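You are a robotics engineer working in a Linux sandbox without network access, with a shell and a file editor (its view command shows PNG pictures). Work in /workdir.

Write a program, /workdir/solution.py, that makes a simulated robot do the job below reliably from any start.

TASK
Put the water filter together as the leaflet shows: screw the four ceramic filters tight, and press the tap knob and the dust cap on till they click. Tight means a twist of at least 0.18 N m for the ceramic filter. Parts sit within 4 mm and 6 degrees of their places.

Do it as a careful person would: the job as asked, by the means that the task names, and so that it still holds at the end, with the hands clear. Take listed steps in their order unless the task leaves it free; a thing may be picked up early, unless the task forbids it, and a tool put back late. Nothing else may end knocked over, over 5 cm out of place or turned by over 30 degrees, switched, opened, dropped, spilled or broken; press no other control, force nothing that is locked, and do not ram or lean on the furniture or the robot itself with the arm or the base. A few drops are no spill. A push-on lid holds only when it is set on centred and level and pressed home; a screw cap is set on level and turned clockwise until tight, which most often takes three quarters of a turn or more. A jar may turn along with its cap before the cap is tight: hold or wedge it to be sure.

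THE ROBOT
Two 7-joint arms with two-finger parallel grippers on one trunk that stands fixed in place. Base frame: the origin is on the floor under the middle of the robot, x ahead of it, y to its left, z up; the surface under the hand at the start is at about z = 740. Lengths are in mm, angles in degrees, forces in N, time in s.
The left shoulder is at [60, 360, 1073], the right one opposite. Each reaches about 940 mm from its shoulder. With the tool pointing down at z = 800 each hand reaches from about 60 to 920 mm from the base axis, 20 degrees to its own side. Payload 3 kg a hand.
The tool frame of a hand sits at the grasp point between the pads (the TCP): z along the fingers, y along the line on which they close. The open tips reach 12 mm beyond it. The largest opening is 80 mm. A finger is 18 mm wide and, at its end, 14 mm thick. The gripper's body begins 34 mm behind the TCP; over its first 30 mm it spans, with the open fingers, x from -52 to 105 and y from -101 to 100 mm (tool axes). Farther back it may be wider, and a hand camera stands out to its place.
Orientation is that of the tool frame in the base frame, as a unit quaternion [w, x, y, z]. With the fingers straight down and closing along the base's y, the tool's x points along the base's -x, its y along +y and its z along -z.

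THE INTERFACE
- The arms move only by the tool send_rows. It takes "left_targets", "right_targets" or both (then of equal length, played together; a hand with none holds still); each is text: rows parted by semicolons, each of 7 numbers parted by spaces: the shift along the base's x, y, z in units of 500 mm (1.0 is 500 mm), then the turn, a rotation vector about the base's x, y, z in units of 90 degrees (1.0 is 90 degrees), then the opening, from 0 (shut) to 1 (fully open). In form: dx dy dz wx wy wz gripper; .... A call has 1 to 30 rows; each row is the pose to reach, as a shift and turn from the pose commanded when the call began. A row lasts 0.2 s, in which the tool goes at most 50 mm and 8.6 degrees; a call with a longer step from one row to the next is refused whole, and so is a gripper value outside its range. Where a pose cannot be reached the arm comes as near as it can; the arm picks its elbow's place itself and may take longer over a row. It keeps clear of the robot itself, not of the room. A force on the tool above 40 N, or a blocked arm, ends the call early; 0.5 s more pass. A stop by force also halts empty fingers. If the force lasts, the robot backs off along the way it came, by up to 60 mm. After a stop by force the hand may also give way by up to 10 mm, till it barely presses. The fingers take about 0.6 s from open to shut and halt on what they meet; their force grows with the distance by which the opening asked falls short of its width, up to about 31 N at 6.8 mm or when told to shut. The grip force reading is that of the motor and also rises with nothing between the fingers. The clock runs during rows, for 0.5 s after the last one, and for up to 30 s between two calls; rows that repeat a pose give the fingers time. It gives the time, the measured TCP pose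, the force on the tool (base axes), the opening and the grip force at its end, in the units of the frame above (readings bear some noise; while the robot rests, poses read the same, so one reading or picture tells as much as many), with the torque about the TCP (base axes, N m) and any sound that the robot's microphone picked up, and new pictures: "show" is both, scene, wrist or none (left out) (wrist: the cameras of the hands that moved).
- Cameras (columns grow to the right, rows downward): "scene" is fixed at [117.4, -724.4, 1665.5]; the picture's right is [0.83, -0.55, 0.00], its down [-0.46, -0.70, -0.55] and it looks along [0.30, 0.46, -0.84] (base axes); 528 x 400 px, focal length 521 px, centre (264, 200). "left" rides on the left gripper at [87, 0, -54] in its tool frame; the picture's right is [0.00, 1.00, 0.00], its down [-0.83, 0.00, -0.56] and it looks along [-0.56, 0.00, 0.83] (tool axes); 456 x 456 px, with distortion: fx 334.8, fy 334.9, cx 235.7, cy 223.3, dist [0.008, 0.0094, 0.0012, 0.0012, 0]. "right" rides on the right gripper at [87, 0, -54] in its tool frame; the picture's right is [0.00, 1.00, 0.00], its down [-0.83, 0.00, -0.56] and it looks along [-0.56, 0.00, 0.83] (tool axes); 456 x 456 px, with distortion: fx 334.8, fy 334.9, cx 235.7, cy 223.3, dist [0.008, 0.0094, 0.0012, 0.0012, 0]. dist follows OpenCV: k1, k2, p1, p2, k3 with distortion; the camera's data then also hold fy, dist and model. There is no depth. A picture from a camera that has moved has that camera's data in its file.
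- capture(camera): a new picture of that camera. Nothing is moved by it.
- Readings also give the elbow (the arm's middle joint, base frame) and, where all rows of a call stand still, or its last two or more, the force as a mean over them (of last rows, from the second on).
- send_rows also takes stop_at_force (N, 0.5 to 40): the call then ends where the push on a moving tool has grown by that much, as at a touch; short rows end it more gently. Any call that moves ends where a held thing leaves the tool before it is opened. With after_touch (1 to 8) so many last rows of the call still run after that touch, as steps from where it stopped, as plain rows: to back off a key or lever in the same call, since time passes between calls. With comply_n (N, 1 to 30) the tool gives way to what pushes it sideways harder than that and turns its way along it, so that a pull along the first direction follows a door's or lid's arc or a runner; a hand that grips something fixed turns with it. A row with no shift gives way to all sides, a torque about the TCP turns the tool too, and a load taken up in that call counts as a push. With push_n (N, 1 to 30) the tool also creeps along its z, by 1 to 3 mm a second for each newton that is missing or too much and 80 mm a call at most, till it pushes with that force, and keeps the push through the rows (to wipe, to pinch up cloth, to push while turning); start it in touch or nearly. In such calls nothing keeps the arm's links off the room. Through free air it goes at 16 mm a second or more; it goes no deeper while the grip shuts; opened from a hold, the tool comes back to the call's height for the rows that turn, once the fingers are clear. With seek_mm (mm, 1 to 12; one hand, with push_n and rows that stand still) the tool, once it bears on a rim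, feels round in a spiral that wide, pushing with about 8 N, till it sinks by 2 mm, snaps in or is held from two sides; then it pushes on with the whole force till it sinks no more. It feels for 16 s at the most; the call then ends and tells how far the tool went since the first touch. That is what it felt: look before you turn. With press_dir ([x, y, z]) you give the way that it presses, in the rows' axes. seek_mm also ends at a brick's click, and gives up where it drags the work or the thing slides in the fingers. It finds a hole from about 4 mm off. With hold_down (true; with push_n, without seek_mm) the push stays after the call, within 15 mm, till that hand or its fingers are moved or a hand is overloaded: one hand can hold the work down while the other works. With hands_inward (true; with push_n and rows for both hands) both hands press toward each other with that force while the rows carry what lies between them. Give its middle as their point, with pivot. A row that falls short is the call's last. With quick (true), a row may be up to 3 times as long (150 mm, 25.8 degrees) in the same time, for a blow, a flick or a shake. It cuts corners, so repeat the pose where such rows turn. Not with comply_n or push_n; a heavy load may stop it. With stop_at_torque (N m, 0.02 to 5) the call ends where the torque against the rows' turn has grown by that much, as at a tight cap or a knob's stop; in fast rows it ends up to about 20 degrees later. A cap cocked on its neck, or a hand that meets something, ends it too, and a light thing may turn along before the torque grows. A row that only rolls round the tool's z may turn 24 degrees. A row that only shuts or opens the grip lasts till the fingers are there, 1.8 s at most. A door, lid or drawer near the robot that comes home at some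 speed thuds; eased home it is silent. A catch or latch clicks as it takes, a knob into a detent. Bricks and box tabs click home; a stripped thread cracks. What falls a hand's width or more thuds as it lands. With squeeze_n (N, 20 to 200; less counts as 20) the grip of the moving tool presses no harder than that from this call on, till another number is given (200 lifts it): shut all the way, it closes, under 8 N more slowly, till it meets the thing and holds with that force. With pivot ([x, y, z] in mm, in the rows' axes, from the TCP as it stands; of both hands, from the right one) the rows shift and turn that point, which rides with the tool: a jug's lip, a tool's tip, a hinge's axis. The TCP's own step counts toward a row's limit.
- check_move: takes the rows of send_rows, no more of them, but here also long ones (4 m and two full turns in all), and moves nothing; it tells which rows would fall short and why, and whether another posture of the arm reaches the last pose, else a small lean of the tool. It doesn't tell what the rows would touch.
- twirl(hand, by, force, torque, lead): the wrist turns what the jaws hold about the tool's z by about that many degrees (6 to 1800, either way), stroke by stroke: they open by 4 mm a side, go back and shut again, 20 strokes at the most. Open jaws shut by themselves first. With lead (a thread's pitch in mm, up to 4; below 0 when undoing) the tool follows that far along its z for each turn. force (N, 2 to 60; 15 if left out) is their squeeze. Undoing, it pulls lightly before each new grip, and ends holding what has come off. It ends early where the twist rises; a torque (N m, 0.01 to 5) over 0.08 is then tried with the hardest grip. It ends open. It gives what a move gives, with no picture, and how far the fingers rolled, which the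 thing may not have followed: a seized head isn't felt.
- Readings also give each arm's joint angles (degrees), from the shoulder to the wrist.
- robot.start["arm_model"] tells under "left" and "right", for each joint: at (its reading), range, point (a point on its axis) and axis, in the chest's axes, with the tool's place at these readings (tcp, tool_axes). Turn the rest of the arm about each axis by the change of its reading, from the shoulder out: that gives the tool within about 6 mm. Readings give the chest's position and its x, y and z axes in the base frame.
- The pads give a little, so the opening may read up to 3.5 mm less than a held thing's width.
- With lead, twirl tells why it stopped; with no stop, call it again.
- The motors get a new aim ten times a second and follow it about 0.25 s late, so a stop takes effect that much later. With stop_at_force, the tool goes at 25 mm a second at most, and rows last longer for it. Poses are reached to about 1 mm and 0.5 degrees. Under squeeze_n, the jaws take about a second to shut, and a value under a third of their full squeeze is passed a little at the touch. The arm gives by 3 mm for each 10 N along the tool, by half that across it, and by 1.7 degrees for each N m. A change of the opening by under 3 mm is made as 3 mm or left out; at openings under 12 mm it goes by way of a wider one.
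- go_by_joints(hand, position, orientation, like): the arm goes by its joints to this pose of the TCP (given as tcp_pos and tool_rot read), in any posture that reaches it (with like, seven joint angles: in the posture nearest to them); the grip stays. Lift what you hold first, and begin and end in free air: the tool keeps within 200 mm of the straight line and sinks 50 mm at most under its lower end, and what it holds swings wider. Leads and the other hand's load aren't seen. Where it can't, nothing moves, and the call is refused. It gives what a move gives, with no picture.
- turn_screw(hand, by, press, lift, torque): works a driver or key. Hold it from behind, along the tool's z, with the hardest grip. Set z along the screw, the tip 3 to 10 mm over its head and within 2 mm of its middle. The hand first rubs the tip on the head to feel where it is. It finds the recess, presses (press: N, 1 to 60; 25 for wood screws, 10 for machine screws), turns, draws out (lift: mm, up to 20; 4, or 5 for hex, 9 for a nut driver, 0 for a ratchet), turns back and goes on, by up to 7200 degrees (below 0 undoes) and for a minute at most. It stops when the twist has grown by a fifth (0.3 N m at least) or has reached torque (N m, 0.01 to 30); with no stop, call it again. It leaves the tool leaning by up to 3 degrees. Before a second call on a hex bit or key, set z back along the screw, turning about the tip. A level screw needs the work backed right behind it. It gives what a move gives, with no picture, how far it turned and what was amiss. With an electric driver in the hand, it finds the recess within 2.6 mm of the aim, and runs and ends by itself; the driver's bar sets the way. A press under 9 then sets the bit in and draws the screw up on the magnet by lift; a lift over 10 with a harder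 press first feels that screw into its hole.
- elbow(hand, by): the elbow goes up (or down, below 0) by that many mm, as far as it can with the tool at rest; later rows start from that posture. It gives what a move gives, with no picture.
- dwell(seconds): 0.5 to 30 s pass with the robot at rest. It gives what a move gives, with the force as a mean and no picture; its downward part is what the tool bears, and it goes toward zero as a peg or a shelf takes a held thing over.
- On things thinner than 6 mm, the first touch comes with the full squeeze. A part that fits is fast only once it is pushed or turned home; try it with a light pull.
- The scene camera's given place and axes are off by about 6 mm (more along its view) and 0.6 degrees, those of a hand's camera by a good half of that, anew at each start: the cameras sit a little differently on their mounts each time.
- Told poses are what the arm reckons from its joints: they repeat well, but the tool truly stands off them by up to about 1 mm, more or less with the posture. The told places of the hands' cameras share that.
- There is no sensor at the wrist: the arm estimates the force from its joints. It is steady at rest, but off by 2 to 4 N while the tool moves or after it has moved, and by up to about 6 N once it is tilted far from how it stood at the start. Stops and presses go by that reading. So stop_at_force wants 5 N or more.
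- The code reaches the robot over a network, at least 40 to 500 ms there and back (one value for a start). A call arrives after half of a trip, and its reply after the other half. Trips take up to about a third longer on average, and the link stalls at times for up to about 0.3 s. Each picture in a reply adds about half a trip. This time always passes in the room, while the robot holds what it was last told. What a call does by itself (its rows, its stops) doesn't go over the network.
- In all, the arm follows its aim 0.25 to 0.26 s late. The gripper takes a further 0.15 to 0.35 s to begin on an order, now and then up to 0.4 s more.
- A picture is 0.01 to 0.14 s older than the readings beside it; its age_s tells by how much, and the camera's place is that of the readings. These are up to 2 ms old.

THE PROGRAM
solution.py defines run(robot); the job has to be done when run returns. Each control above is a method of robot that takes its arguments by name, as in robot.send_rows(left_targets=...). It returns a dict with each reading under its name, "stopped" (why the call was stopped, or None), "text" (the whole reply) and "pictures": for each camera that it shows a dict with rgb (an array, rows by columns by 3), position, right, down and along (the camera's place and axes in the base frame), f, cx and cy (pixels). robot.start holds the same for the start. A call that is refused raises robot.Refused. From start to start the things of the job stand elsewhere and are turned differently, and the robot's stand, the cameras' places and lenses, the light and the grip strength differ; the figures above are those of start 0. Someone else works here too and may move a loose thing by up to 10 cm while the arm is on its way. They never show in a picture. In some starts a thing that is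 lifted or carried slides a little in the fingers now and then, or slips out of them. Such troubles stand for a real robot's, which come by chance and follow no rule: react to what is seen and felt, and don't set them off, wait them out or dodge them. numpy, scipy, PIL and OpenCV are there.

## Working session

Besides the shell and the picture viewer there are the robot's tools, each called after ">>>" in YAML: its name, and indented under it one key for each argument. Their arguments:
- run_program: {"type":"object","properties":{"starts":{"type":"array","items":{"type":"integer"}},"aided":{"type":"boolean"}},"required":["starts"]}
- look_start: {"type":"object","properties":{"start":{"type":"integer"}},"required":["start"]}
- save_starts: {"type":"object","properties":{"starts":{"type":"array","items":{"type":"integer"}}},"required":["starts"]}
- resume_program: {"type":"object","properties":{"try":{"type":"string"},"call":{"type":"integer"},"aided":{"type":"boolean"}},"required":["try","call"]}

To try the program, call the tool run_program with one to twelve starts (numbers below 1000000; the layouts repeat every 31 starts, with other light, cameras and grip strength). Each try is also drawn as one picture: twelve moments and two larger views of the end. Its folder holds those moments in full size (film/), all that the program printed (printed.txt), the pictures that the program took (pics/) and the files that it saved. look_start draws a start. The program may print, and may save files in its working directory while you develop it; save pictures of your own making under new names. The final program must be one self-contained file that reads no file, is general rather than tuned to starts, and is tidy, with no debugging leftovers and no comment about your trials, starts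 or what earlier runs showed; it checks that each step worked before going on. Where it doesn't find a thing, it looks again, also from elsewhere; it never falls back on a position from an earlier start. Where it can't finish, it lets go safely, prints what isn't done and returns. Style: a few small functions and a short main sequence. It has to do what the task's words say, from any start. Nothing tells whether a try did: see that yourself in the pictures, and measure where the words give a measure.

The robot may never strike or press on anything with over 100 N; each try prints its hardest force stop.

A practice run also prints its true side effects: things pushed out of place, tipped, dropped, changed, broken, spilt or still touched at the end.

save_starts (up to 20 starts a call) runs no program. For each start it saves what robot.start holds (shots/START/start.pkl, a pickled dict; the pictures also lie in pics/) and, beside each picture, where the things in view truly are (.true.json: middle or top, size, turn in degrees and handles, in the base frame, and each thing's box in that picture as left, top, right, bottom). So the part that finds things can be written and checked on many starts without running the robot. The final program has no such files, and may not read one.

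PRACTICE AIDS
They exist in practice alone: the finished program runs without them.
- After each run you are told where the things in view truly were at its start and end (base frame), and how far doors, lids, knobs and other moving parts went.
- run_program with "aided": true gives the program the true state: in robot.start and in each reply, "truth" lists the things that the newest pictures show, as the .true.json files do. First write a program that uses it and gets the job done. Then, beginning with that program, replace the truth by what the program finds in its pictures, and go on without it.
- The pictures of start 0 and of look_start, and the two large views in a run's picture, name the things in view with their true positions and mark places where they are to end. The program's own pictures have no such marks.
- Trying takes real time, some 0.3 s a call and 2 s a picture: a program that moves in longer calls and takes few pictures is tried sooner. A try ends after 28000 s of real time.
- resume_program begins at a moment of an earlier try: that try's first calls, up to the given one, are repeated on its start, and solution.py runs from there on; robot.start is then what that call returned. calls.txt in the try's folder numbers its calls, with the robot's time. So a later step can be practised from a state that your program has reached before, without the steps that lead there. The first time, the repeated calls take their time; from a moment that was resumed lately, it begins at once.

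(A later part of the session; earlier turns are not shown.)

```bash
cd /workdir; cat src/a_head.py src/b_parts.py
```

```text
"""Assembles the water filter in the order of its leaflet. Lengths are in mm, poses are 4x4 matrices."""
import collections
import contextlib
import itertools
import re
from functools import cached_property

import cv2
import numpy as np
from numpy.linalg import inv as inverse
from scipy import ndimage
from scipy.spatial.transform import Rotation

TABLE, MAT = 740.0, 749.0
X, Y, Z = np.eye(3)


class Trouble(Exception):
    """A step did not work out."""


class Refusal(Trouble):
    """The robot would not make a move."""


# ---------------------------------------------------------------- poses

def unit(v):
    return v / (np.linalg.norm(v, axis=-1, keepdims=True) + 1e-12)


def turn(axis, degrees):
    return Rotation.from_rotvec(np.multiply(axis, degrees), degrees=True).as_matrix()


def pose(position=(0, 0, 0), rotation=np.eye(3)):
    T = np.eye(4)
    T[:3, :3], T[:3, 3] = rotation, position
    return T


def carry(T, points):
    return np.asarray(points, float) @ T[:3, :3].T + T[:3, 3]


def moved(T, shift, degrees=(0, 0, 0)):
    """T shifted along the base's axes and turned about its own origin."""
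    return pose(T[:3, 3] + shift, turn(degrees, 1) @ T[:3, :3])


def difference(A, B):
    """The shift and the turn (a rotation vector in degrees) that lead from A to B."""
    return np.r_[B[:3, 3] - A[:3, 3], Rotation.from_matrix(B[:3, :3] @ A[:3, :3].T).as_rotvec(degrees=True)]


def angle(u, v):
    return np.degrees(np.arctan2(np.linalg.norm(np.cross(u, v)), np.dot(u, v)))


def aligning(u, v):
    """The shortest rotation that takes direction u to direction v."""
    return turn(unit(np.cross(u, v) + 1e-9 * X), angle(u, v))


def heading(v):
    return np.degrees(np.arctan2(v[1], v[0]))


# ---------------------------------------------------------------- the parts

# Middle and reach of each colour in log(red / green), log(blue / green) and brightness.
COLOURS = {"pale": (0.01, -0.07, 200, 0.13, 0.16, 155), "black": (-0.05, -0.04, 15, 0.2, 0.18, 58),
           "red": (0.9, -0.2, 80, 0.55, 0.4, 200), "blue": (-0.5, 0.35, 80, 0.42, 0.23, 200),
           "yellow": (0.12, -0.95, 80, 0.25, 0.5, 200), "brown": (0.15, -0.28, 70, 0.13, 0.17, 100),
           "tint": (-0.26, 0.05, 110, 0.19, 0.12, 200), "green": (-0.25, -0.18, 80, 0.16, 0.13, 200)}


class Shape:
    """Solids of revolution with parallel axes. A solid is (x, y, profile); a profile runs
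    anticlockwise through corners (radius, height, colour of the face that follows)."""

    def __init__(self, *solids, clear=False):
        self.solids, self.clear, self.fields, self.colours = solids, clear, [], []
        faces, rings = [], []
        for x, y, profile in solids:
            corners = np.array([corner[:2] for corner in profile], float)
            normals = unit(np.roll(corners, -1, 0) - corners)[:, ::-1] * [1, -1]
            for i, (r, h, colour) in enumerate(profile):
                r1, h1 = corners[(i + 1) % len(corners)]
                if r or r1:
                    faces.append([x, y, r, h, r1, h1, *normals[i]])
                    self.colours.append(list(COLOURS).index(colour) if colour else -1)
                if r:
                    rings.append([x, y, r, h, *normals[i], *normals[i - 1]])
            inside = np.zeros((400, 220), np.uint8)
            cv2.fillPoly(inside, [np.round(corners + [0, 120]).astype(np.int32)], 1)
            field = ndimage.distance_transform_edt(1 - inside) - ndimage.distance_transform_edt(inside) + inside
            self.fields.append((x, y, field))
        self.faces, self.rings = np.array(faces), np.array(rings)
        self.radius, self.height = self.rings[:, 2].max(), self.rings[:, 3].max()
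        self.skin, self.normals, face = self.on_faces(max(4, self.radius / 8))
        self.telling = list(set(self.colours) - {-1, 0}) or [0]
        self.colours = np.array(self.colours)[face]

    @staticmethod
    def around(rows, angles):
        """Points and normals for rows of (x, y, radius, height, normal's radial and axial part)."""
        x, y, r, h, radial, axial = rows.T
        c, s = np.cos(angles), np.sin(angles)
        return np.c_[x + r * c, y + r * s, h], np.c_[radial * c, radial * s, axial]

    @staticmethod
    def spread(counts):
        """For so many samples on each item: the item's index and the sample's place in 0..1."""
        index = np.repeat(np.arange(len(counts)), counts)
        return index, (np.arange(len(index)) - (np.cumsum(counts) - counts)[index] + 0.5) / counts[index]

    def along_faces(self, step):
        f = self.faces
        index, part = self.spread(np.maximum(np.linalg.norm(f[:, 4:6] - f[:, 2:4], axis=1) // step, 1).astype(int))
        f = f[index]
        return np.c_[f[:, :2], f[:, 2:4] + part[:, None] * (f[:, 4:6] - f[:, 2:4]), f[:, 6:]], index

    def on_faces(self, step):
        """Points all over the surface, with their normals and the faces that they lie on."""
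        rows, face = self.along_faces(step)
        index, part = self.spread(np.maximum(6.3 * rows[:, 2] // step, 3).astype(int))
        return *self.around(rows[index], 2 * np.pi * part), face[index]

    def outline(self, eye, step):
        """Points, tangents, normals and weights of the rims and of the silhouette as seen from eye."""
        index, part = self.spread(np.maximum(6.3 * self.rings[:, 2] // step, 8).astype(int))
        rims, after = self.around(self.rings[index, :6], 2 * np.pi * part)
        before = self.around(self.rings[index][:, [0, 1, 2, 3, 6, 7]], 2 * np.pi * part)[1]
        crease = (before * (eye - rims)).sum(1) * (after * (eye - rims)).sum(1) > 0
        rim_tangents = np.c_[-np.sin(2 * np.pi * part), np.cos(2 * np.pi * part), 0 * part]
        rows = self.along_faces(step)[0]
        rows = rows[rows[:, 4] > 0.05]
        away = eye[:2] - rows[:, :2]
        cosine = (rows[:, 2] - rows[:, 5] * (eye[2] - rows[:, 3]) / rows[:, 4]) / (np.linalg.norm(away, axis=1) + 1e-6)
        rows, away, cosine = (a[np.abs(cosine) < 1] for a in (rows, away, cosine))
        angles = (np.arctan2(away[:, 1], away[:, 0]) + np.outer([-1, 1], np.arccos(cosine))).ravel()
        sides, side_normals = self.around(np.tile(rows, (2, 1)), angles)
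        side_tangents = np.cross(side_normals, np.c_[-np.sin(angles), np.cos(angles), 0 * angles])
        return (np.r_[rims, sides], np.r_[rim_tangents, side_tangents], np.r_[unit(before + after), side_normals],
                np.r_[np.where(crease, 0.4 - 0.4 * (before * after).sum(1), 1), np.ones(len(sides))])

    def hides(self, points, eye):
        """Whether the shape lies between each point and the eye."""
        hidden = np.zeros(len(points), bool)
        rays = eye - points
        middle = [0, 0, self.height / 2] - points
        near = np.linalg.norm(np.cross(unit(rays), middle), axis=1) < 1.2 * np.hypot(self.radius, self.height / 2)
        if self.clear or not near.any():
            return hidden
        x, y, r0, h0, r1, h1 = self.faces[:, :6].T
        ox, oy, oh = points[near, :1] - x, points[near, 1:2] - y, points[near, 2:] - h0
        dx, dy, dh = rays[near, :1], rays[near, 1:2], rays[near, 2:] + 1e-9
        flat = h0 == h1
        rise, spread = np.where(flat, 1, h1 - h0), np.where(flat, r1 - r0, 1)
        r, dr = r0 + oh * (r1 - r0) / rise, dh * (r1 - r0) / rise
        a, b, c = dx * dx + dy * dy - dr * dr + 1e-9, ox * dx + oy * dy - r * dr, ox * ox + oy * oy - r * r
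        root = b * b - a * c
        t = np.where(flat, -oh / dh, (np.array([-1, 1])[:, None, None] * np.sqrt(np.abs(root)) - b) / a)
        part = np.where(flat, (np.hypot(ox + t * dx, oy + t * dy) - r0) / spread, (oh + t * dh) / rise)
        hidden[near] = ((flat | (root > 0)) & (part >= 0) & (part <= 1) & (t > 0) & (t < 1)).any((0, 2))
        return hidden

    def lowest(self, rotation):
        """The height of the lowest point when the shape is turned so about its origin."""
        return (self.rings[:, [0, 1, 3]] @ rotation[2] - self.rings[:, 2] * np.hypot(*rotation[2, :2])).min()

    def distance(self, points):
        found = np.inf
        for x, y, field in self.fields:
            row = np.clip(points[..., 2] + 120.5, 0, 399).astype(int)
            column = np.minimum(np.hypot(points[..., 0] - x, points[..., 1] - y) + 0.5, 219).astype(int)
            found = np.minimum(found, field[row, column])
        return found


def solid(colour, *corners, at=(0, 0)):
    """A solid of one colour; a corner that names a colour changes it from there on."""
    profile = []
    for r, h, *name in corners:
        colour = name[0] if name else colour
        profile.append((r, h, colour))
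    return *at, profile


def cartridge(colour, nub):
    return Shape(solid(colour, (0, 0), (19.9, 0), (19.9, 55), (15, 59), (9, 59, nub), (9, 79), (8, 80), (0, 80)))


STUDS = [(30, 30), (-30, 30), (-30, -30), (30, -30)]
TAP, SOCKETS = (98, 0), {"black": (0, -32), "beige": (0, 32)}
SOCKET = (21.3, 50), (26.3, 50), (26.3, 70), (22.3, 70)
SHAPES = {
    "tank": Shape(solid("blue", (0, 0), (75, 0), (75, 44, None), (75, 140), (71.7, 140), (71.7, 50, "pale"), (0, 50)),
                  solid("pale", (0, 33), (4.5, 33), (4.5, 54), (13, 54), (13, 84), (9.5, 84), (8, 60), (0, 60), at=TAP),
                  solid("black", *SOCKET, at=SOCKETS["black"]), solid("brown", *SOCKET, at=SOCKETS["beige"])),
    "knob": Shape(solid("pale", (0, 0), (6.3, 0), (7.2, 3), (7.2, 20, "red"), (12.8, 20), (12.8, 32), (11, 34), (0, 34))),
    "black": cartridge("black", "black"),
    "beige": cartridge("brown", "brown"),
    "plate": Shape(solid("blue", (0, 0), (71, 0), (71, 7), (79.2, 7), (79.2, 22.6), (76, 22.6), (76, 11), (6.9, 11),
                         (6.9, 41), (0, 41)),
                   *[solid("pale", (0, 11), (5, 11), (5, 31), (4, 32), (0, 32), at=stud) for stud in STUDS]),
    "washer": Shape(solid("red", (6.7, 0), (14.9, 0), (14.9, 8), (6.7, 8))),
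    "filter": Shape(solid("pale", (0, 16), (5.5, 16), (7.3, 0), (18.9, 0), (18.9, 11.5), (18.4, 56.5), (14, 62.5),
                          (12.8, 62.5), (12.8, 78.3), (11.1, 80), (0, 80))),
    "clear": Shape(solid("tint", (71.8, 0), (74.9, 0), (74.9, 98), (71.8, 98)), clear=True),
    "lid": Shape(solid("blue", (23.2, 0), (71, 0), (71, 7), (78, 7), (78, 11), (27, 11), (27, 27), (23.2, 27))),
    "cup": Shape(solid("pale", (0, 0), (20.3, 0), (21, 14), (27, 14), (27, 27), (19.3, 27), (17.4, 4), (0, 4))),
    "plug": Shape(solid("yellow", (0, 0), (14.5, 0), (16.5, 2), (16.5, 33), (14.5, 35), (0, 35))),
    "cap": Shape(solid("black", (0, 14), (18, 14), (18, 0), (27, 0), (27, 17), (24, 20), (0, 20))),
}


class Part:
    def __init__(self, kind, T, shape=None):
        self.kind, self.shape, self.T, self.detours = kind, shape or SHAPES[kind], T, 0

    @property
    def axis(self):
        return self.T[:3, 2]

    @property
    def middle(self):
        return carry(self.T, [0, 0, self.shape.height / 2])

    def hides(self, points, eye):
        back = inverse(self.T)
        return self.shape.hides(carry(back, points), carry(back, eye))

    def distance(self, points):
        return self.shape.distance(carry(inverse(self.T), points))


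def joined(parts):
    """The shape of upright parts taken together, in the frame of the first."""
    return Shape(*[(x + dx, y + dy, [(r, h + z, colour) for r, h, colour in profile])
                   for part in parts for x, y, z in carry(inverse(parts[0].T), [part.T[:3, 3]])
                   for dx, dy, profile in part.shape.solids], clear=parts[0].shape.clear)


class Block:
    """A box with the given half sizes about the origin of T, and a margin to be kept round it."""

    def __init__(self, T, half, margin=0):
        self.T, self.half, self.margin = T, np.array(half), margin

    def hides(self, points, eye):
        points, eye = carry(inverse(self.T), points), carry(inverse(self.T), eye)
        crossings = (np.array([-self.half, self.half])[:, None] - points) / (eye - points + 1e-9)
        return np.maximum(crossings.min(0).max(1), 0) < np.minimum(crossings.max(0).min(1), 1)

    def distance(self, points):
        beyond = np.abs(carry(inverse(self.T), points)) - self.half
        return np.linalg.norm(np.maximum(beyond, 0), axis=-1) + np.minimum(beyond.max(-1), 0) - self.margin
```

```bash
cd /workdir; cat src/c_vision.py src/d_arm.py
```

```text
# ---------------------------------------------------------------- seeing

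# In the frame of a hand's camera as it should sit: the TCP, and the point midway between the two pads.
TCP, PADS = np.array([0, 42.2, 92.7]), np.array([0, 39.1, 92.2])
PAD_SPACING = 88


def box_corners(xs, ys, zs):
    return np.array(list(itertools.product(xs, ys, zs)), float)


def camera_pose(picture):
    axes = np.transpose([picture["right"], picture["down"], picture["along"]])
    return pose(picture["position"], Rotation.from_matrix(axes).as_matrix())


def some(count, *arrays):
    """At most so many rows of the arrays, evenly picked."""
    picked = np.unique(np.linspace(0, len(arrays[0]) - 1, min(count, len(arrays[0]))).astype(int))
    return [array[picked] for array in arrays]


def sectors(directions):
    """Which of eight directions in the picture each of these is nearest to."""
    return np.round(np.arctan2(directions[:, 1], directions[:, 0]) * 8 / np.pi).astype(int) % 8


class Camera:
    """A hand's camera: where it sees the pads, how it is tilted on its mount, and the gains that give
    the bright table its usual colour."""

    def __init__(self, picture):
        pixels = picture["rgb"].reshape(-1, 3).astype(float)
        bright = pixels[pixels.sum(1) >= np.percentile(pixels.sum(1), 75)]
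        self.pads, self.tilt, self.gains = PADS, np.zeros(3), np.float32([167, 165, 152] / np.median(bright, axis=0))

    def find_pads(self, views):
        """Finds the black pads of the wide open fingers, which all the views show in the same place."""
        brightness = np.percentile([view.image.mean(2) for view in views], 75, axis=0)
        slopes = (np.dstack(np.indices(brightness.shape)[::-1]) - views[0].centre) / views[0].focal
        found = []
        for x, y, z in PADS + np.outer([-0.5, 0.5], PAD_SPACING * X):
            near = np.linalg.norm(slopes - (x / z, y / z), axis=2) < 0.22
            labels = ndimage.label(near & (brightness < 1.8 * np.percentile(brightness[near], 12)))[0]
            found.append(slopes[ndimage.binary_fill_holes(labels == np.bincount(labels[labels > 0]).argmax())].mean(0))
        self.pads = np.r_[np.mean(found, axis=0), 1] * PAD_SPACING / np.linalg.norm(found[1] - found[0])


class View:
    """A picture from a hand's camera, freed of distortion and colour cast."""

    def __init__(self, picture, camera, tool, opening):
        self.camera, self.told = camera, camera_pose(picture)
        self.focal = np.array([picture["f"], picture.get("fy", picture["f"])])
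        self.centre = np.array([picture["cx"], picture["cy"]])
        lens = np.array([[self.focal[0], 0, self.centre[0]], [0, self.focal[1], self.centre[1]], [0, 0, 1]])
        self.size = picture["rgb"].shape[1::-1]
        maps = cv2.initUndistortRectifyMap(lens, np.array(picture.get("dist", [0] * 5), float), None, lens, self.size, cv2.CV_32F)
        sharp = cv2.remap(picture["rgb"] * camera.gains, *maps, cv2.INTER_CUBIC, borderMode=cv2.BORDER_REPLICATE)
        self.image = cv2.GaussianBlur(np.maximum(sharp, 0), (0, 0), 0.6)
        self.free = np.zeros(self.size[::-1], np.uint8)
        self.free[4:-4, 4:-4] = 1
        for side in (-1, 1):
            tip = box_corners((-11, 11), side * (opening / 2 + np.array([-1.5, 16])), (-11, 14))
            root = box_corners((-12, 12), side * (opening / 2 + np.array([5, 29])), (-40, -22))
            corners = self.project(carry(tool, np.r_[tip, root]))
            cv2.fillConvexPoly(self.free, cv2.convexHull(corners.round().astype(np.int32)), 0)

    @property
    def axes(self):
        return self.told[:3, :3] @ turn(self.camera.tilt, 1)

    @property
    def eye(self):
        return carry(self.told, PADS) - self.axes @ self.camera.pads

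    @cached_property
    def colours(self):
        """For each colour, how well each pixel matches it."""
        smooth = cv2.GaussianBlur(self.image, (0, 0), 1.2)
        red, green, blue = np.moveaxis(np.log(smooth + 8), 2, 0)
        values = np.dstack([red - green, blue - green, smooth.mean(2)])
        return np.float16([1 / (1 + (((values - c[:3]) / c[3:]) ** 2).sum(2) ** 4) for c in np.float32(list(COLOURS.values()))])

    @cached_property
    def nearby_edges(self):
        """For each of eight directions, whether an edge across it lies near each pixel."""
        smooth = cv2.GaussianBlur(self.image, (0, 0), 0.9)
        down, right = np.gradient(smooth, axis=(0, 1))
        slopes = np.array([np.linalg.norm(np.cos(a) * right + np.sin(a) * down, axis=2) for a in np.arange(8) * np.pi / 8])
        strength = np.clip(slopes / (smooth.mean(2) + 40) / 0.05 - 0.3, 0, 1) * (slopes / (slopes.max(0) + 1e-6)) ** 6
        near = np.array([cv2.blur(cv2.dilate(np.float32(layer), np.ones((3, 3))), (3, 3)) for layer in strength])
        return np.float16(np.maximum(near - 0.5 * np.roll(near, 4, 0), 0))

    def hints(self, shape, points):
        """Whether a telling colour of the shape and an edge are seen within its radius of each point."""
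        reach = shape.radius * self.focal[0] / np.linalg.norm(points - self.eye, axis=1) + 3
        marks = self.colours[shape.telling].max(0) > 0.6, self.nearby_edges.max(0) > 0.5
        return np.all([cv2.distanceTransform(np.uint8(~mark), cv2.DIST_L2, 3)[self.cells(points)] < reach for mark in marks], axis=0)

    def project(self, points):
        local = (points - self.eye) @ self.axes
        return local[..., :2] / np.maximum(local[..., 2:], 1) * self.focal + self.centre

    def rays(self, pixels):
        return unit(np.c_[(pixels - self.centre) / self.focal, np.ones(len(pixels))]) @ self.axes.T

    def cells(self, points):
        """The rows and columns at which the points are seen."""
        column, row = np.moveaxis(np.clip(self.project(points) + 0.5, 0, np.subtract(self.size, 1)).astype(int), -1, 0)
        return row, column

    def sees(self, points, things):
        """Whether each point is in the picture, near enough to be measured and hidden by none of the things."""
        seen = (self.free[self.cells(points)] > 0) & (np.linalg.norm(points - self.eye, axis=1) < 650)
        for thing in things:
            seen[seen] = ~thing.hides(points[seen], self.eye)
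        return seen

    def outline(self, part, step):
        """The part's outline, as far as it does not hide it itself: points, the directions across it
        in the picture, and weights."""
        eye = carry(inverse(part.T), self.eye)
        points, tangents, normals, weights = part.shape.outline(eye, step)
        seen = ~part.shape.hides(points + 0.15 * normals, eye)
        points, ahead = carry(part.T, (points + 0.02 * normals)[seen]), carry(part.T, (points + 0.02 * normals + 0.1 * tangents)[seen])
        return points, unit(self.project(ahead) - self.project(points))[:, ::-1] * [1, -1], weights[seen]

    def skin(self, part, count):
        """Points of the part's surface that face the camera, and their colours' numbers."""
        shape, eye = part.shape, carry(inverse(part.T), self.eye)
        facing = ((unit(eye - shape.skin) * shape.normals).sum(1) > 0.4) & (shape.colours >= 0)
        points, colours = some(3 * count, (shape.skin + 0.3 * shape.normals)[facing], shape.colours[facing])
        seen = ~shape.hides(points, eye)
        return some(count, carry(part.T, points[seen]), colours[seen])

    def edges(self, part, others, window):
        """For the part's visible outline: its points, their directions across it in the picture, the
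        offsets to the nearest clear edge along these, the points' weights and those edges' strength."""
        step = np.clip(np.linalg.norm(part.middle - self.eye) / 100, 1.2, 4) * (1.5 if part.shape.radius > 50 else 1)
        points, across, weights = self.outline(part, step)
        seen = self.sees(points + unit(self.eye - points), others)
        points, across, weights = points[seen], across[seen], weights[seen]
        if not len(points):
            return points, across, *np.zeros((3, 0))
        pixels, along = self.project(points), across[:, ::-1] * [1, -1]
        offsets = np.arange(-window - 1, window + 1.1, 0.5)
        lines = [np.float32(pixels[:, None] + side * along[:, None] + offsets[:, None] * across[:, None]) for side in (-1.3, 0, 1.3)]
        profile = sum(cv2.remap(self.image, line, None, cv2.INTER_CUBIC) for line in lines) / 3
        slope = np.linalg.norm(profile[:, 2:] - profile[:, :-2], axis=2)
        left, middle, right = slope[:, :-2], slope[:, 1:-1], slope[:, 2:]
        contrast = middle / (profile[:, 2:-2].mean(2) + 40)
        strength = np.clip(contrast / 0.08 - 0.25, 0, 1) * (middle >= np.maximum(left, right))
        merit = (strength + np.minimum(contrast, 0.4) * (strength > 0)) * np.exp(-(offsets[2:-2] / window) ** 2)
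        best = np.arange(len(points)), merit.argmax(1)
        fraction = 0.25 * (left[best] - right[best]) / np.minimum(left[best] - 2 * middle[best] + right[best], -1e-6)
        return points, across, offsets[2:-2][best[1]] + np.clip(fraction, -0.5, 0.5), weights, strength[best]


def fit(part, frame, slack, views, others, windows, guess=np.zeros(6), calibrate=False):
    """Moves the part, first by the guess, then till its outline lies on the pictures' edges. slack tells how far it
    is expected to shift along and turn about the frame's axes. With calibrate, the camera's tilt is fitted too.
    The part may look a little stouter or slimmer than its shape."""
    start, camera = inverse(frame) @ part.T, views[0].camera
    slack, state = np.r_[slack, 0.4, 0.4, 0.4, 0.01], np.r_[guess, camera.tilt * calibrate, 0]
    part.T = frame @ moved(pose(), state[:3], state[3:6]) @ start
    for window in windows:
        rows, offsets, weights = [], [], []
        for view in views:
            points, across, offset, weight, strength = view.edges(part, others, window)
            local, pull = (points - view.eye) @ view.axes, across * view.focal
            pull = np.c_[pull, -(pull * local[:, :2]).sum(1) / local[:, 2]] / local[:, 2:]
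            lever, in_frame = carry(inverse(frame), points) - state[:3], pull @ view.axes.T @ frame[:3, :3]
            stouter = (carry(inverse(part.T), points) * (pull @ view.axes.T @ part.T[:3, :3]))[:, :2].sum(1)
            rows.append(np.c_[in_frame, np.radians(np.c_[np.cross(lever, in_frame), np.cross(pull, local - camera.pads) * calibrate]), stouter])
            offsets.append(offset)
            weights.append(weight * strength)
        J, offset, weight = np.concatenate(rows), np.concatenate(offsets), np.concatenate(weights)
        change = np.zeros(10)
        for width in (1, 0.6, 0.4, 0.3, 0.3):
            trust = 0.6 * weight / max(1, window / 3) ** 2 / (1 + ((J @ change - offset) / (width * window)) ** 2) ** 2
            change = np.linalg.solve(J.T * trust @ J + np.diag(slack ** -2.0), J.T @ (trust * offset) - state / slack ** 2)
        state[:9] += change[:9]
        part.T = frame @ moved(pose(), state[:3], state[3:6]) @ start
        if calibrate:
            camera.tilt = state[6:9].copy()


def agreement(part, views, others=()):
    """The share of the part's visible outline that lies on edges."""
    offset, weight, strength = np.concatenate([view.edges(part, others, 1.5)[2:] for view in views], axis=1)
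    return (weight * strength * np.exp(-offset ** 2)).sum() / (weight.sum() + 8)


def grade(part, views, others=()):
    """The agreement, less if the part lacks its colours. Close views don't count for these, as the hand shades them."""
    matches = []
    for view in views:
        if np.linalg.norm(view.eye - part.middle) > 230:
            points, colours = view.skin(part, 60)
            matches.append(view.colours[colours, *view.cells(points)][view.sees(points, others)])
    colour = np.concatenate([*matches, np.zeros(3)]).mean() if matches else 1
    return agreement(part, views, others) * min(1, colour / 0.7)


def refine(part, views, others, frame, likely, slack, wide, tries=8, margin=0.06):
    """Fits the part near its likely pose, and more widely round its present one in case that fits better by
    the margin. Gives the grade."""
    start, results, chance = part.T, [], np.random.default_rng(0)
    for attempt in range(2 + tries):
        part.T, room = (likely, slack) if attempt < 2 else (start, wide)
        guess = chance.normal(size=6) * room * (0.7 if attempt > 3 else 0)
        fit(part, frame, room, views, others, ((3, 2, 1.5, 1.5), (8, 5, 3, 2, 1.5))[attempt % 2], guess)
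        results.append((grade(part, views, others) - margin * (attempt > 1), part.T))
        best, part.T = max(results, key=lambda result: result[0])
        if attempt and (best > 0.8 - margin or best < 0.08 and attempt > 2):
            break
    return best


def track(part, views, others, pivot, shift, yaw):
    """Finds an upright part again that may have slid by up to shift and turned about the pivot by up to yaw.
    Gives the agreement."""
    shifts, outlines, matches, results = box_corners(*[np.arange(-shift, shift + 1, 1.5)] * 2, [0]), [], [], []
    for view in views:
        points, across, weights = view.outline(part, 4)
        seen = view.sees(points + unit(view.eye - points), others)
        outlines.append(some(250, points[seen], sectors(across[seen]), weights[seen]))
    for degrees in range(-yaw, yaw + 1, 2):
        change, match = moved(pivot, 0, degrees * Z) @ inverse(pivot), np.zeros(len(shifts))
        for view, (points, directions, weights) in zip(views, outlines):
            cells = view.cells(carry(change, points) + shifts[:, None])
            match += (view.nearby_edges[directions, *cells] * weights * view.free[cells]).sum(1)
        matches.append((match.max(), pose(shifts[match.argmax()]) @ change))
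    start = part.T
    for change in [np.eye(4)] + [change for _, change in sorted(matches, key=lambda entry: -entry[0])[:3]]:
        part.T = change @ start
        fit(part, change @ pivot, [0.2 + shift / 6] * 2 + [1.5, 0.01, 0.01, 0.01 + yaw / 6], views, others, (5, 3, 2, 1.5))
        results.append((agreement(part, views, others), part.T))
    best, part.T = max(results, key=lambda result: result[0] + 0.04 * (result is results[0]))
    return best


def rough_grades(part, shifts, views, seen):
    """A quick grade for the part moved by each of the shifts; seen tells for each view which of them it shows."""
    edge, outline, match, skin = np.zeros((4, len(shifts)))
    for view, shown in zip(views, seen):
        shown = shown & (edge * match >= 0.13 * outline * skin - 8)
        if not shown.any():
            continue
        points, across, weights = some(48, *view.outline(part, max(5, part.shape.radius / 4)))
        cells = view.cells(points + shifts[shown, None])
        weights = weights * view.free[cells]
        edge[shown] += (view.nearby_edges[sectors(across), *cells] * weights).sum(1)
        outline[shown] += weights.sum(1)
        points, colours = view.skin(part, 14)
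        cells = view.cells(points + shifts[shown, None])
        match[shown] += (view.colours[colours, *cells] * view.free[cells]).sum(1)
        skin[shown] += view.free[cells].sum(1)
    return edge / (outline + 20) * match / (skin + 6)

# ---------------------------------------------------------------- the arms

def spheres(radius, xs, ys, zs):
    return [(x, y, z, radius) for x in xs for y in ys for z in zs]


DOWN = np.diag([-1.0, 1.0, -1.0])
FINGER = np.array(spheres(3, (-6, 0, 6), (3, 7, 11), (9, 3, -3, -8)) + [(0, 12, -15, 9), (0, 17, -23, 9), (0, 17, -30, 10)])
PALM = np.array(spheres(10, (-9, 9), np.linspace(-91, 91, 15), (-44,)) + spheres(22, (0,), np.linspace(-80, 80, 9), (-62, -85))
                + spheres(11, (-41,), (-7, 7), (-51, -62, -73)) + spheres(46, (0,), (0,), (-145, -185, -225))
                + [(90, 0, -61, 23), (65, 0, -73, 10), (45, 0, -83, 10), (0, -65, -122, 28), (0, 80, -112, 20)])


def hand_spheres(opening):
    finger = FINGER + [0, opening / 2, 0, 0]
    return np.r_[finger, finger * [1, -1, 1, 1], PALM]


def placed(poses, balls):
    """The spheres (x, y, z, radius), carried by each of the poses."""
    centres = balls[:, :3] @ poses[:, :3, :3].transpose(0, 2, 1) + poses[:, None, :3, 3]
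    return np.dstack([centres, np.broadcast_to(balls[:, 3], centres.shape[:2])])


class Linkage:
    """Kinematics of one arm, for many postures (joint angles in degrees) at once."""
    REST, EASY = np.array([10, 5, 0, 115, 0, 60, -45]), np.array([90, 70, 60, 70, 90, 80, 200])

    def __init__(self, start, side):
        model, chest = start["arm_model"][side], pose(start["chest position"], np.transpose(start["chest axes"]))
        self.zero, (self.low, self.high) = np.array(model["at"]), np.transpose(model["range"])
        self.points, self.axes = carry(chest, model["point"]), unit(model["axis"] @ chest[:3, :3].T)
        self.tool = chest @ pose(model["tcp"], Rotation.from_matrix(np.transpose(model["tool_axes"])).as_matrix())

    def forward(self, q):
        T, points, axes = np.tile(np.eye(4), (len(q), 1, 1)), [], []
        for point, axis, change in zip(self.points, self.axes, (q - self.zero).T):
            points.append(T[:, :3, :3] @ point + T[:, :3, 3])
            axes.append(T[:, :3, :3] @ axis)
            T[:, :3, :3] = T[:, :3, :3] @ turn(np.outer(change, axis), 1)
            T[:, :3, 3] = points[-1] - T[:, :3, :3] @ point
        return T @ self.tool, np.stack(points, 1), np.stack(axes, 1)

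    def overrun(self, q):
        """How far, in tens of degrees, each joint is into the last stretch before a limit."""
        return (np.maximum(q - self.high + 25, 0) + np.minimum(q - self.low - 25, 0)) / 10

    def strain(self, q):
        straight, flipped = np.maximum(60 - q[:, 3], 0) / 15, np.maximum(np.abs(q[:, 4]) - 80, 0) / 15
        return (((q - self.REST) / self.EASY) ** 2 + self.overrun(q) ** 2).sum(1) + straight ** 2 + flipped ** 2

    def solve(self, goals, q, relax=0, steps=14):
        """Postures near q that reach the goals, and whether they do. The first steps also relax the posture."""
        for step in range(relax + steps):
            T, points, axes = self.forward(q)
            spin = Rotation.from_matrix(goals[:, :3, :3] @ T[:, :3, :3].transpose(0, 2, 1)).as_rotvec()
            error = np.c_[(goals[:, :3, 3] - T[:, :3, 3]) / 300, spin][:, :, None]
            J = np.dstack([np.cross(axes, T[:, None, :3, 3] - points) / 300, axes]).transpose(0, 2, 1)
            pull = -0.04 * (step < relax) * (100 * (q - self.REST) / self.EASY ** 2 + 2 * self.overrun(q))[:, :, None]
            share = J.transpose(0, 2, 1) / (1 + self.overrun(q) ** 4)[:, :, None]
            change = (pull + share @ np.linalg.solve(J @ share + 5e-4 * np.eye(6), error - J @ pull))[:, :, 0]
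            change *= np.minimum(1, 0.5 / (np.abs(change).max(1, keepdims=True) + 1e-9))
            q = np.clip(q + np.degrees(change), self.low + 6, self.high - 6)
        return q, np.linalg.norm(error[:, :, 0], axis=1) < 3e-3

    def postures(self, goals):
        """For each goal, several postures that reach it, and their strain (infinite where none does)."""
        seeds = np.array([[15, 15, j3, 115, j5, 50, j7] for j3, j5 in ((0, 0), (20, -80), (-20, 80)) for j7 in (-130, 40)])
        q, reached = self.solve(np.repeat(goals, len(seeds), 0), np.tile(seeds, (len(goals), 1)), relax=24, steps=8)
        return q.reshape(len(goals), -1, 7), np.where(reached, self.strain(q), np.inf).reshape(len(goals), -1)

    def spheres(self, q):
        """Spheres that cover the forearm and the wrist."""
        _, points, axes = self.forward(q)
        elbow, wrist, across = points[:, 3], points[:, 4], axes[:, 5]
        centres = [elbow + (wrist - elbow) * part for part in (0, 0.25, 0.5, 0.75)]
        centres += [wrist + across * 70, wrist - across * 25, wrist + across * 60 + (elbow - wrist) * 0.25]
        return np.dstack([np.stack(centres, 1), np.tile([80, 75, 65, 55, 58, 58, 55], (len(q), 1))])
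```

```bash
cd /workdir; cat src/e_scene.py src/g_survey.py
```

```text
# ---------------------------------------------------------------- the scene

COUNTS = {"plate": 1, "lid": 1, "clear": 1, "filter": 4, "black": 1, "beige": 1, "cap": 1, "cup": 1, "plug": 1, "knob": 1, "washer": 4}
FLOORS = {"tank": 50, "plate": 11, "lid": 11}
LEAFLET_LINES = np.linspace(-203, 203, 5)  # the upright lines between its pictures


def gaps(balls, things):
    """The distance of each sphere (x, y, z, radius) from the nearest of the things."""
    found = np.full(balls.shape[:-1], 99.0)
    for thing in things:
        found = np.minimum(found, thing.distance(balls[..., :3]) - balls[..., 3])
    return found


def grid(step, low=(180, -750), high=(950, 750)):
    return np.stack(np.meshgrid(*[np.arange(a, b, step) for a, b in zip(low, high)], indexing="ij"), -1).astype(float)


def find_mat(views):
    """The green mat, as a block."""
    places = np.insert(grid(3), 2, MAT, axis=2)
    green = sum(view.colours[-1][view.cells(places)] * view.free[view.cells(places)] for view in views)
    seen = sum(view.free[view.cells(places)] for view in views)
    labels, count = ndimage.label(ndimage.binary_opening(green > 0.45 * seen, iterations=2))
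    large = np.bincount(labels.ravel())[labels] * (labels > 0) > 500
    if not large.any():
        raise Trouble("the mat was not found")
    middle, size, yaw = cv2.minAreaRect(np.float32(places[large, :2]))
    return Block(pose([*middle, TABLE], turn(Z, yaw)), [size[0] / 2 + 1, size[1] / 2 + 1, MAT - TABLE])


def feature_points(views):
    """Points in space where features that match between two views meet."""
    sift, matcher, found = cv2.SIFT_create(contrastThreshold=0.02), cv2.BFMatcher(), []
    features = [sift.detectAndCompute(np.uint8(view.image.mean(2).clip(0, 255)), view.free) for view in views]
    for (a, (keys_a, marks_a)), (b, (keys_b, marks_b)) in itertools.combinations(zip(views, features), 2):
        if min(len(keys_a), len(keys_b)) < 2:
            continue
        pairs = [(keys_a[best.queryIdx].pt, keys_b[best.trainIdx].pt)
                 for best, second in matcher.knnMatch(marks_a, marks_b, k=2) if best.distance < 0.8 * second.distance]
        pixels = np.reshape(pairs, (-1, 2, 2))
        ray_a, ray_b, base = a.rays(pixels[:, 0]), b.rays(pixels[:, 1]), b.eye - a.eye
        normal = np.cross(ray_a, ray_b)
        length = (np.cross(base, ray_b) * normal).sum(1) / ((normal ** 2).sum(1) + 1e-9)
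        good = (np.abs(unit(normal) @ base) < 3) & (np.linalg.norm(normal, axis=1) > 0.15) & (length > 80) & (length < 900)
        found.extend(a.eye + (length[:, None] * ray_a)[good])
    return np.reshape(found, (-1, 3))


def find_leaflet(views, mat):
    """The leaflet's leaning board with the room behind it, as a list of at most one block."""
    points = feature_points(views)
    points = points[(points[:, 2] > MAT + 10) & (mat.distance(points * [1, 1, 0] + TABLE * Z) > 10)]
    best, chance = points[:0], np.random.default_rng(0)
    for _ in range(1500 * (len(points) > 20)):
        a, b, c = points[chance.choice(len(points), 3, replace=False)]
        normal = unit(np.cross(b - a, c - a))
        near = np.abs((points - a) @ normal) < 4
        if 0.2 < abs(normal[2]) < 0.75 and near.sum() > len(best):
            best = points[near]
    if len(best) < 20:
        return []
    normal = np.linalg.svd(best - best.mean(0), full_matrices=False)[2][2]
    normal *= np.sign(normal[2])
    sideways = unit(np.cross(Z, normal))
    frame = pose(best.mean(0), np.c_[sideways, np.cross(normal, sideways), normal])
    foot, across = (TABLE - frame[2, 3]) / frame[2, 1], np.arange(-400, 400, 2)
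    places = carry(frame, box_corners(across, foot + np.arange(20, 160, 4), [0]).reshape(len(across), -1, 3))
    shown = [view.free[view.cells(places)] for view in views]
    lines = sum(seen * ndimage.convolve1d(np.log(view.image[view.cells(places)].mean(2) + 20), [1, 0, -2, 0, 1], axis=0)
                for view, seen in zip(views, shown)) / (sum(shown) + 0.5)
    lines = ndimage.maximum_filter1d(np.median(lines, axis=1), 3)
    grid_lines = sum(np.interp(across + offset, across, lines) for offset in LEAFLET_LINES)
    covered = (np.abs(carry(inverse(frame), best)[:, 0] - across[:, None]) < LEAFLET_LINES[-1] + 10).sum(1)
    middle = across[np.argmax(grid_lines * covered ** 2.0)]
    return [Block(frame @ pose([middle, foot + 140, -98]), [LEAFLET_LINES[-1] + 22, 180, 100])]


def attitudes(kind, fallen):
    """The ways in which a part of this kind may rest; more of them if it may have fallen."""
    upright = [turn(Z, yaw) for yaw in {"tank": range(0, 360, 20), "plate": range(0, 90, 15)}.get(kind, [0])]
    lying = [turn(Z, yaw) @ turn(Y, 90) for yaw in range(0, 360, 15)]
    if fallen and kind in ("knob", "cup", "cap"):
        return upright + lying + [turn(Y, 180)]
    return upright + lying * (kind in ("knob", "black", "beige", "filter", "plug"))


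def resting(kind, rotation, place):
    """The pose of a part that rests with its middle above that place."""
    shape = SHAPES[kind]
    return pose([*(place - rotation @ Z * shape.height / 2)[:2], place[2] - shape.lowest(rotation)], rotation)


class Scene:
    """What is known of the table: the mat, the leaflet, the stack that is built so far and the loose parts."""

    def __init__(self):
        self.mat, self.stack, self.loose = Block(pose([550, 0, TABLE]), [1, 1, 1]), [], []
        self.mishaps, self.flaws = 0, []
        self.fixtures = [Block(pose([600, 0, TABLE]), [400, 800, 200])]  # all the room that is not yet seen

    @property
    def ground(self):
        return [self.mat, Block(pose([600, 0, TABLE - 50]), [2000, 2000, 50])]

    def things(self, *without):
        return [thing for thing in self.fixtures + self.stack + self.loose if thing not in without]

    def floor(self, places):
        """The points under these places (x, y) on which something would come to rest."""
        points = np.insert(places, 2, MAT - 1, axis=1)
        points[:, 2] = np.where(self.mat.distance(points) < 0, MAT, TABLE)
        for part in self.stack:
            if part.kind in FLOORS:
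                points[np.linalg.norm(places - part.middle[:2], axis=1) < 72, 2] = part.T[2, 3] + FLOORS[part.kind]
        return points

    def guesses(self, kind, views, count):
        """The best rough matches for a part of this kind."""
        shape, found, best = SHAPES[kind], [], []
        places = self.floor(grid(4 if shape.radius < 50 else 6).reshape(-1, 2))
        places = places[np.all(np.abs(places - self.mat.T[:3, 3]) < np.abs(self.mat.T[:3, :3]) @ self.mat.half + (110, 260, 999), axis=1)]
        middles = places + Z * min(shape.radius, shape.height / 2)
        seen = np.array([view.sees(middles, self.things()) for view in views])
        likely = sum(shown * view.hints(shape, middles) for view, shown in zip(views, seen)) > 0.6 * seen.sum(0)
        places, seen = places[likely], seen[:, likely]
        tiles = np.unique(places // (160, 160, 40), axis=0, return_inverse=True)[1]
        for tile in np.unique(tiles):
            inside = tiles == tile
            middle = places[inside].mean(0)
            useful = np.argsort(-seen[:, inside].mean(1) * [1 + unit(view.eye - middle)[2] for view in views])[:4]
            for rotation in attitudes(kind, self.mishaps):
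                grades = rough_grades(Part(kind, resting(kind, rotation, middle)), places[inside] - middle,
                                      [views[i] for i in useful], seen[useful][:, inside])
                found += [(grades[i], places[inside][i], rotation) for i in np.argsort(-grades)[:12] if grades[i] > 0.07]
        for _, place, rotation in sorted(found, key=lambda guess: -guess[0]):
            part = Part(kind, resting(kind, rotation, place))
            if len(best) < count and all(np.linalg.norm(part.middle - other.middle) > 25 or part.axis @ other.axis < 0 for other in best):
                best.append(part)
        return best

    def leaning(self, part, rotation):
        """The pose in which a part comes to rest across the mat's edge, if on the flat it is turned so."""
        poses = []
        for axis, lean in itertools.product(self.mat.T[:3, :2].T, range(-30, 31)):
            T = resting(part.kind, turn(axis, lean) @ rotation, np.r_[part.middle[:2], TABLE])
            points = carry(T, part.shape.skin)
            over = self.mat.distance(points * [1, 1, 0] + (MAT - 1) * Z) < 0
            poses.append(moved(T, np.max(MAT - points[over, 2], initial=0) * Z))
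        return min(poses, key=lambda T: carry(T, part.shape.height / 2 * Z)[2])

    def settle(self, part, views, snap=True):
        """Fits a roughly known part to the views, most likely lying or standing flat. Gives its grade.
        With snap, it is then set right down on the floor."""
        floor = self.floor(np.r_[[part.middle], part.middle + 1.2 * (carry(part.T, part.shape.skin) - part.middle)][:, :2])
        level = np.sign(part.axis[2]) * Z if abs(part.axis[2]) > 0.7 else unit(part.axis * [1, 1, 0])
        flat = resting(part.kind, aligning(part.axis, level) @ part.T[:3, :3], floor[0])
        uneven, slope = np.ptp(floor[:, 2]) > 0, 7 if max(part.shape.radius, part.shape.height) > 50 else 22
        others, wide = self.things(part), [4, 4, 4, slope, slope, 8]
        score = refine(part, views, others, pose(part.middle), flat, [4, 4, 0.4 if snap else 1, 0.1, 0.1, 8], wide, 8 if uneven else 3)
        if uneven and score < 0.7 and floor[0, 2] <= MAT:
            tilted = Part(part.kind, self.leaning(part, flat[:3, :3]))
            second = refine(tilted, views, others, pose(tilted.middle), tilted.T, [3, 3, 1.5, 2, 2, 8], wide, 3)
            score, part.T = (second, tilted.T) if second > score + 0.04 else (score, part.T)
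        for _ in range(3 * (self.mishaps > 0 and part.kind != "tank" and 0.1 < score < 0.5)):
            askew = Part(part.kind, part.T)
            second = refine(askew, views, others, pose(part.middle), part.T, wide, [10, 10, 12, 20, 20, 20]) - 0.06
            if second <= score:
                break
            score, part.T = second, askew.T
        sunk = floor[:, 2].min() - part.T[2, 3] - part.shape.lowest(part.T[:3, :3])
        if snap and -3 < sunk < 5:
            part.T = moved(part.T, sunk * Z)
        return score

    def has_room(self, part, found):
        """Whether the part overlaps neither the known things nor those just found."""
        skin = carry(part.T, part.shape.skin)
        return (all((thing.distance(skin) < -2).mean() < 0.05 for thing in self.things() + found)
                and all(np.linalg.norm(other.middle - part.middle) > (6 if other.kind == part.kind or other in self.stack else 18)
                        for other in self.loose + self.stack + found))

    def showing(self, part, views):
        """The nearest of the views that show most of the part."""
        points = some(30, carry(part.T, part.shape.skin + 2 * part.shape.normals))[0]
        shown = [view for view in views if view.sees(points, self.things(part)).mean() > 0.6]
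        return sorted(shown, key=lambda view: np.linalg.norm(view.eye - part.middle))[:4]

    def sift(self, graded, least):
        """Those of the graded parts that reach the least grade and leave room for each other, the best first."""
        found = []
        for score, part in sorted(graded, key=lambda entry: -entry[0]):
            if score > least and self.has_room(part, found):
                found.append(part)
        return found

    def search(self, kind, views, count, hunches=()):
        """Up to so many parts of this kind that the views show and that are not yet known."""
        graded = []
        for part in [part for part in hunches if part.kind == kind] + self.guesses(kind, views, 2 * count + 15):
            if len(graded) > 2 * count + 3 and len(self.sift(graded, 0.5)) >= count:
                break
            if near := self.showing(part, views):
                hollow = kind == "cap" and part.axis[2] < -0.7  # its closed side has no edge that the hollow one lacks
                graded.append((self.settle(part, near) * (1 + 0.18 * hollow), part))
        return self.sift(graded, 0.2 if kind == "tank" else 0.35)[:count]

    def move_stack(self, part, T):
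        """Moves the whole stack so that this part of it has the pose T."""
        change = T @ inverse(part.T)
        for member in self.stack:
            member.T = change @ member.T

    def locate(self, base, views, *held):
        """Measures where the stack stands, by one of its parts and those on top of it. Tells whether they were seen."""
        members = [part for part in self.stack[self.stack.index(base):] if part.shape.clear == base.shape.clear]
        seen = Part(base.kind, base.T, joined(members))
        score = track(seen, views, self.things(*members) + list(held), base.T, 12, 16 * (base.kind in ("tank", "plate")))
        log("base", base.kind, score, difference(base.T, seen.T).round(1))
        if score > 0.3:
            self.move_stack(base, seen.T)
        return score > 0.3

    def find_tank(self, views):
        """Looks for the tank anywhere in the views; what is built on it goes with it. The tap and the
        colours of the sockets tell which way it faces; if they don't, it has not turned."""
        known, self.stack = self.stack, []
        found = self.search("tank", views, 1)
        near, self.stack = found and self.showing(found[0], views), known or found
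        if not near:
            raise Trouble("the tank was not found")
        body, *fittings = SHAPES["tank"].solids
        yaws = heading(self.stack[0].T[:, 0]), heading(found[0].T[:, 0]), heading(-found[0].T[:, 0])
        poses = [pose([*found[0].T[:2, 3], MAT], turn(Z, yaw)) for yaw in yaws]
        grades = [grade(Part("tank", T, Shape(*fittings)), near, [Part("tank", T, Shape(body))]) for T in poses]
        log("tank", np.round(yaws), np.round(grades, 2))
        self.move_stack(self.stack[0], poses[np.argmax(np.add(grades, (0.1, 0, 0)))])

    def update(self, views, hunches=()):
        """Forgets the loose parts that the views don't bear out, and looks in them for all that are missing."""
        base = [part for part in self.stack if part.kind in FLOORS][-1]
        if (near := self.showing(base, views)) and not self.locate(base, near):
            self.find_tank(views)
        for part in self.loose[:]:
            if (near := self.showing(part, views)) and self.settle(part, near) < 0.35:
                self.loose.remove(part)
        for kind, count in COUNTS.items():
            if missing := count - sum(part.kind == kind for part in self.stack + self.loose):
                self.loose += self.search(kind, views, missing, hunches)

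# ---------------------------------------------------------------- finding things

ASIDE = (0, 25, -25, 45, -45, 10, -10, 35)  # each new attempt at a step looks from another direction


def look_round(arm, aims):
    """The views that the arm gets of the aims, each (point, distance, azimuth, elevation)."""
    arm.other.park()
    views = []
    for aim in aims:
        try:
            views.append(arm.look_at(*aim))
        except Trouble as trouble:
            print("One view is left out:", trouble)
    return views


def sweep(arms):
    """Views of the whole mat and its surroundings."""
    middle, aside, views = arms[0].scene.mat.T[:3, 3], ASIDE[arms[0].scene.mishaps], []
    for arm in arms:
        views += look_round(arm, [(middle + (x, y * arm.sign, 0), 400, azimuth * arm.sign + aside, elevation) for x, y, azimuth, elevation in
                                  ((0, 460, 0, 80), (110, 400, 10, 55), (-20, 270, 0, 85), (110, 220, -15, 55), (0, 50, 0, 80))])
    return views


def calibrate(arm, tank):
    """Finds the tilt of the arm's camera from views all round the tank. Gives these views."""
    aside = ASIDE[arm.scene.mishaps] - 35 * arm.sign
    views = look_round(arm, [(tank.middle + 20 * Z, 250, azimuth + aside, elevation)
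                             for azimuth, elevation in ((-80, 66), (0, 50), (80, 66), (0, 85))])
    if len(views) < 3:
        raise Trouble(f"the {arm.side} hand cannot look round the tank")
    for windows, tilting in (((12, 8, 5), False), ((8, 5, 4, 3, 2, 2, 1.5), True)):
        fit(tank, tank.T, [5, 5, 0.3, 0.1, 0.1, 5], views, (), windows, calibrate=tilting)
    log("calibration", arm.side, agreement(tank, views), (arm.camera.pads - PADS).round(2), arm.camera.tilt.round(2))
    if agreement(tank, views) < 0.4:
        raise Trouble(f"the {arm.side} camera could not be calibrated on the tank")
    return views


def survey(arms):
    """Finds the mat, the leaflet, the tank and the loose parts."""
    scene, aside = arms[0].scene, ASIDE[arms[0].scene.mishaps]
    views = [view for arm in arms for view in look_round(arm, [([540, 260 * arm.sign, MAT], 540, aside, 75)])]
    scene.mat = find_mat(views)
    views += sweep(arms[::-1])
    for arm in arms:
        arm.camera.find_pads([view for view in views if view.camera is arm.camera])
    scene.fixtures = find_leaflet(views, scene.mat)
    scene.find_tank(views)
    views += [view for arm in arms for view in calibrate(arm, scene.stack[0])]
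    scene.mat = find_mat(views)
    scene.fixtures = find_leaflet(views, scene.mat) or scene.fixtures
    scene.update(views)
```

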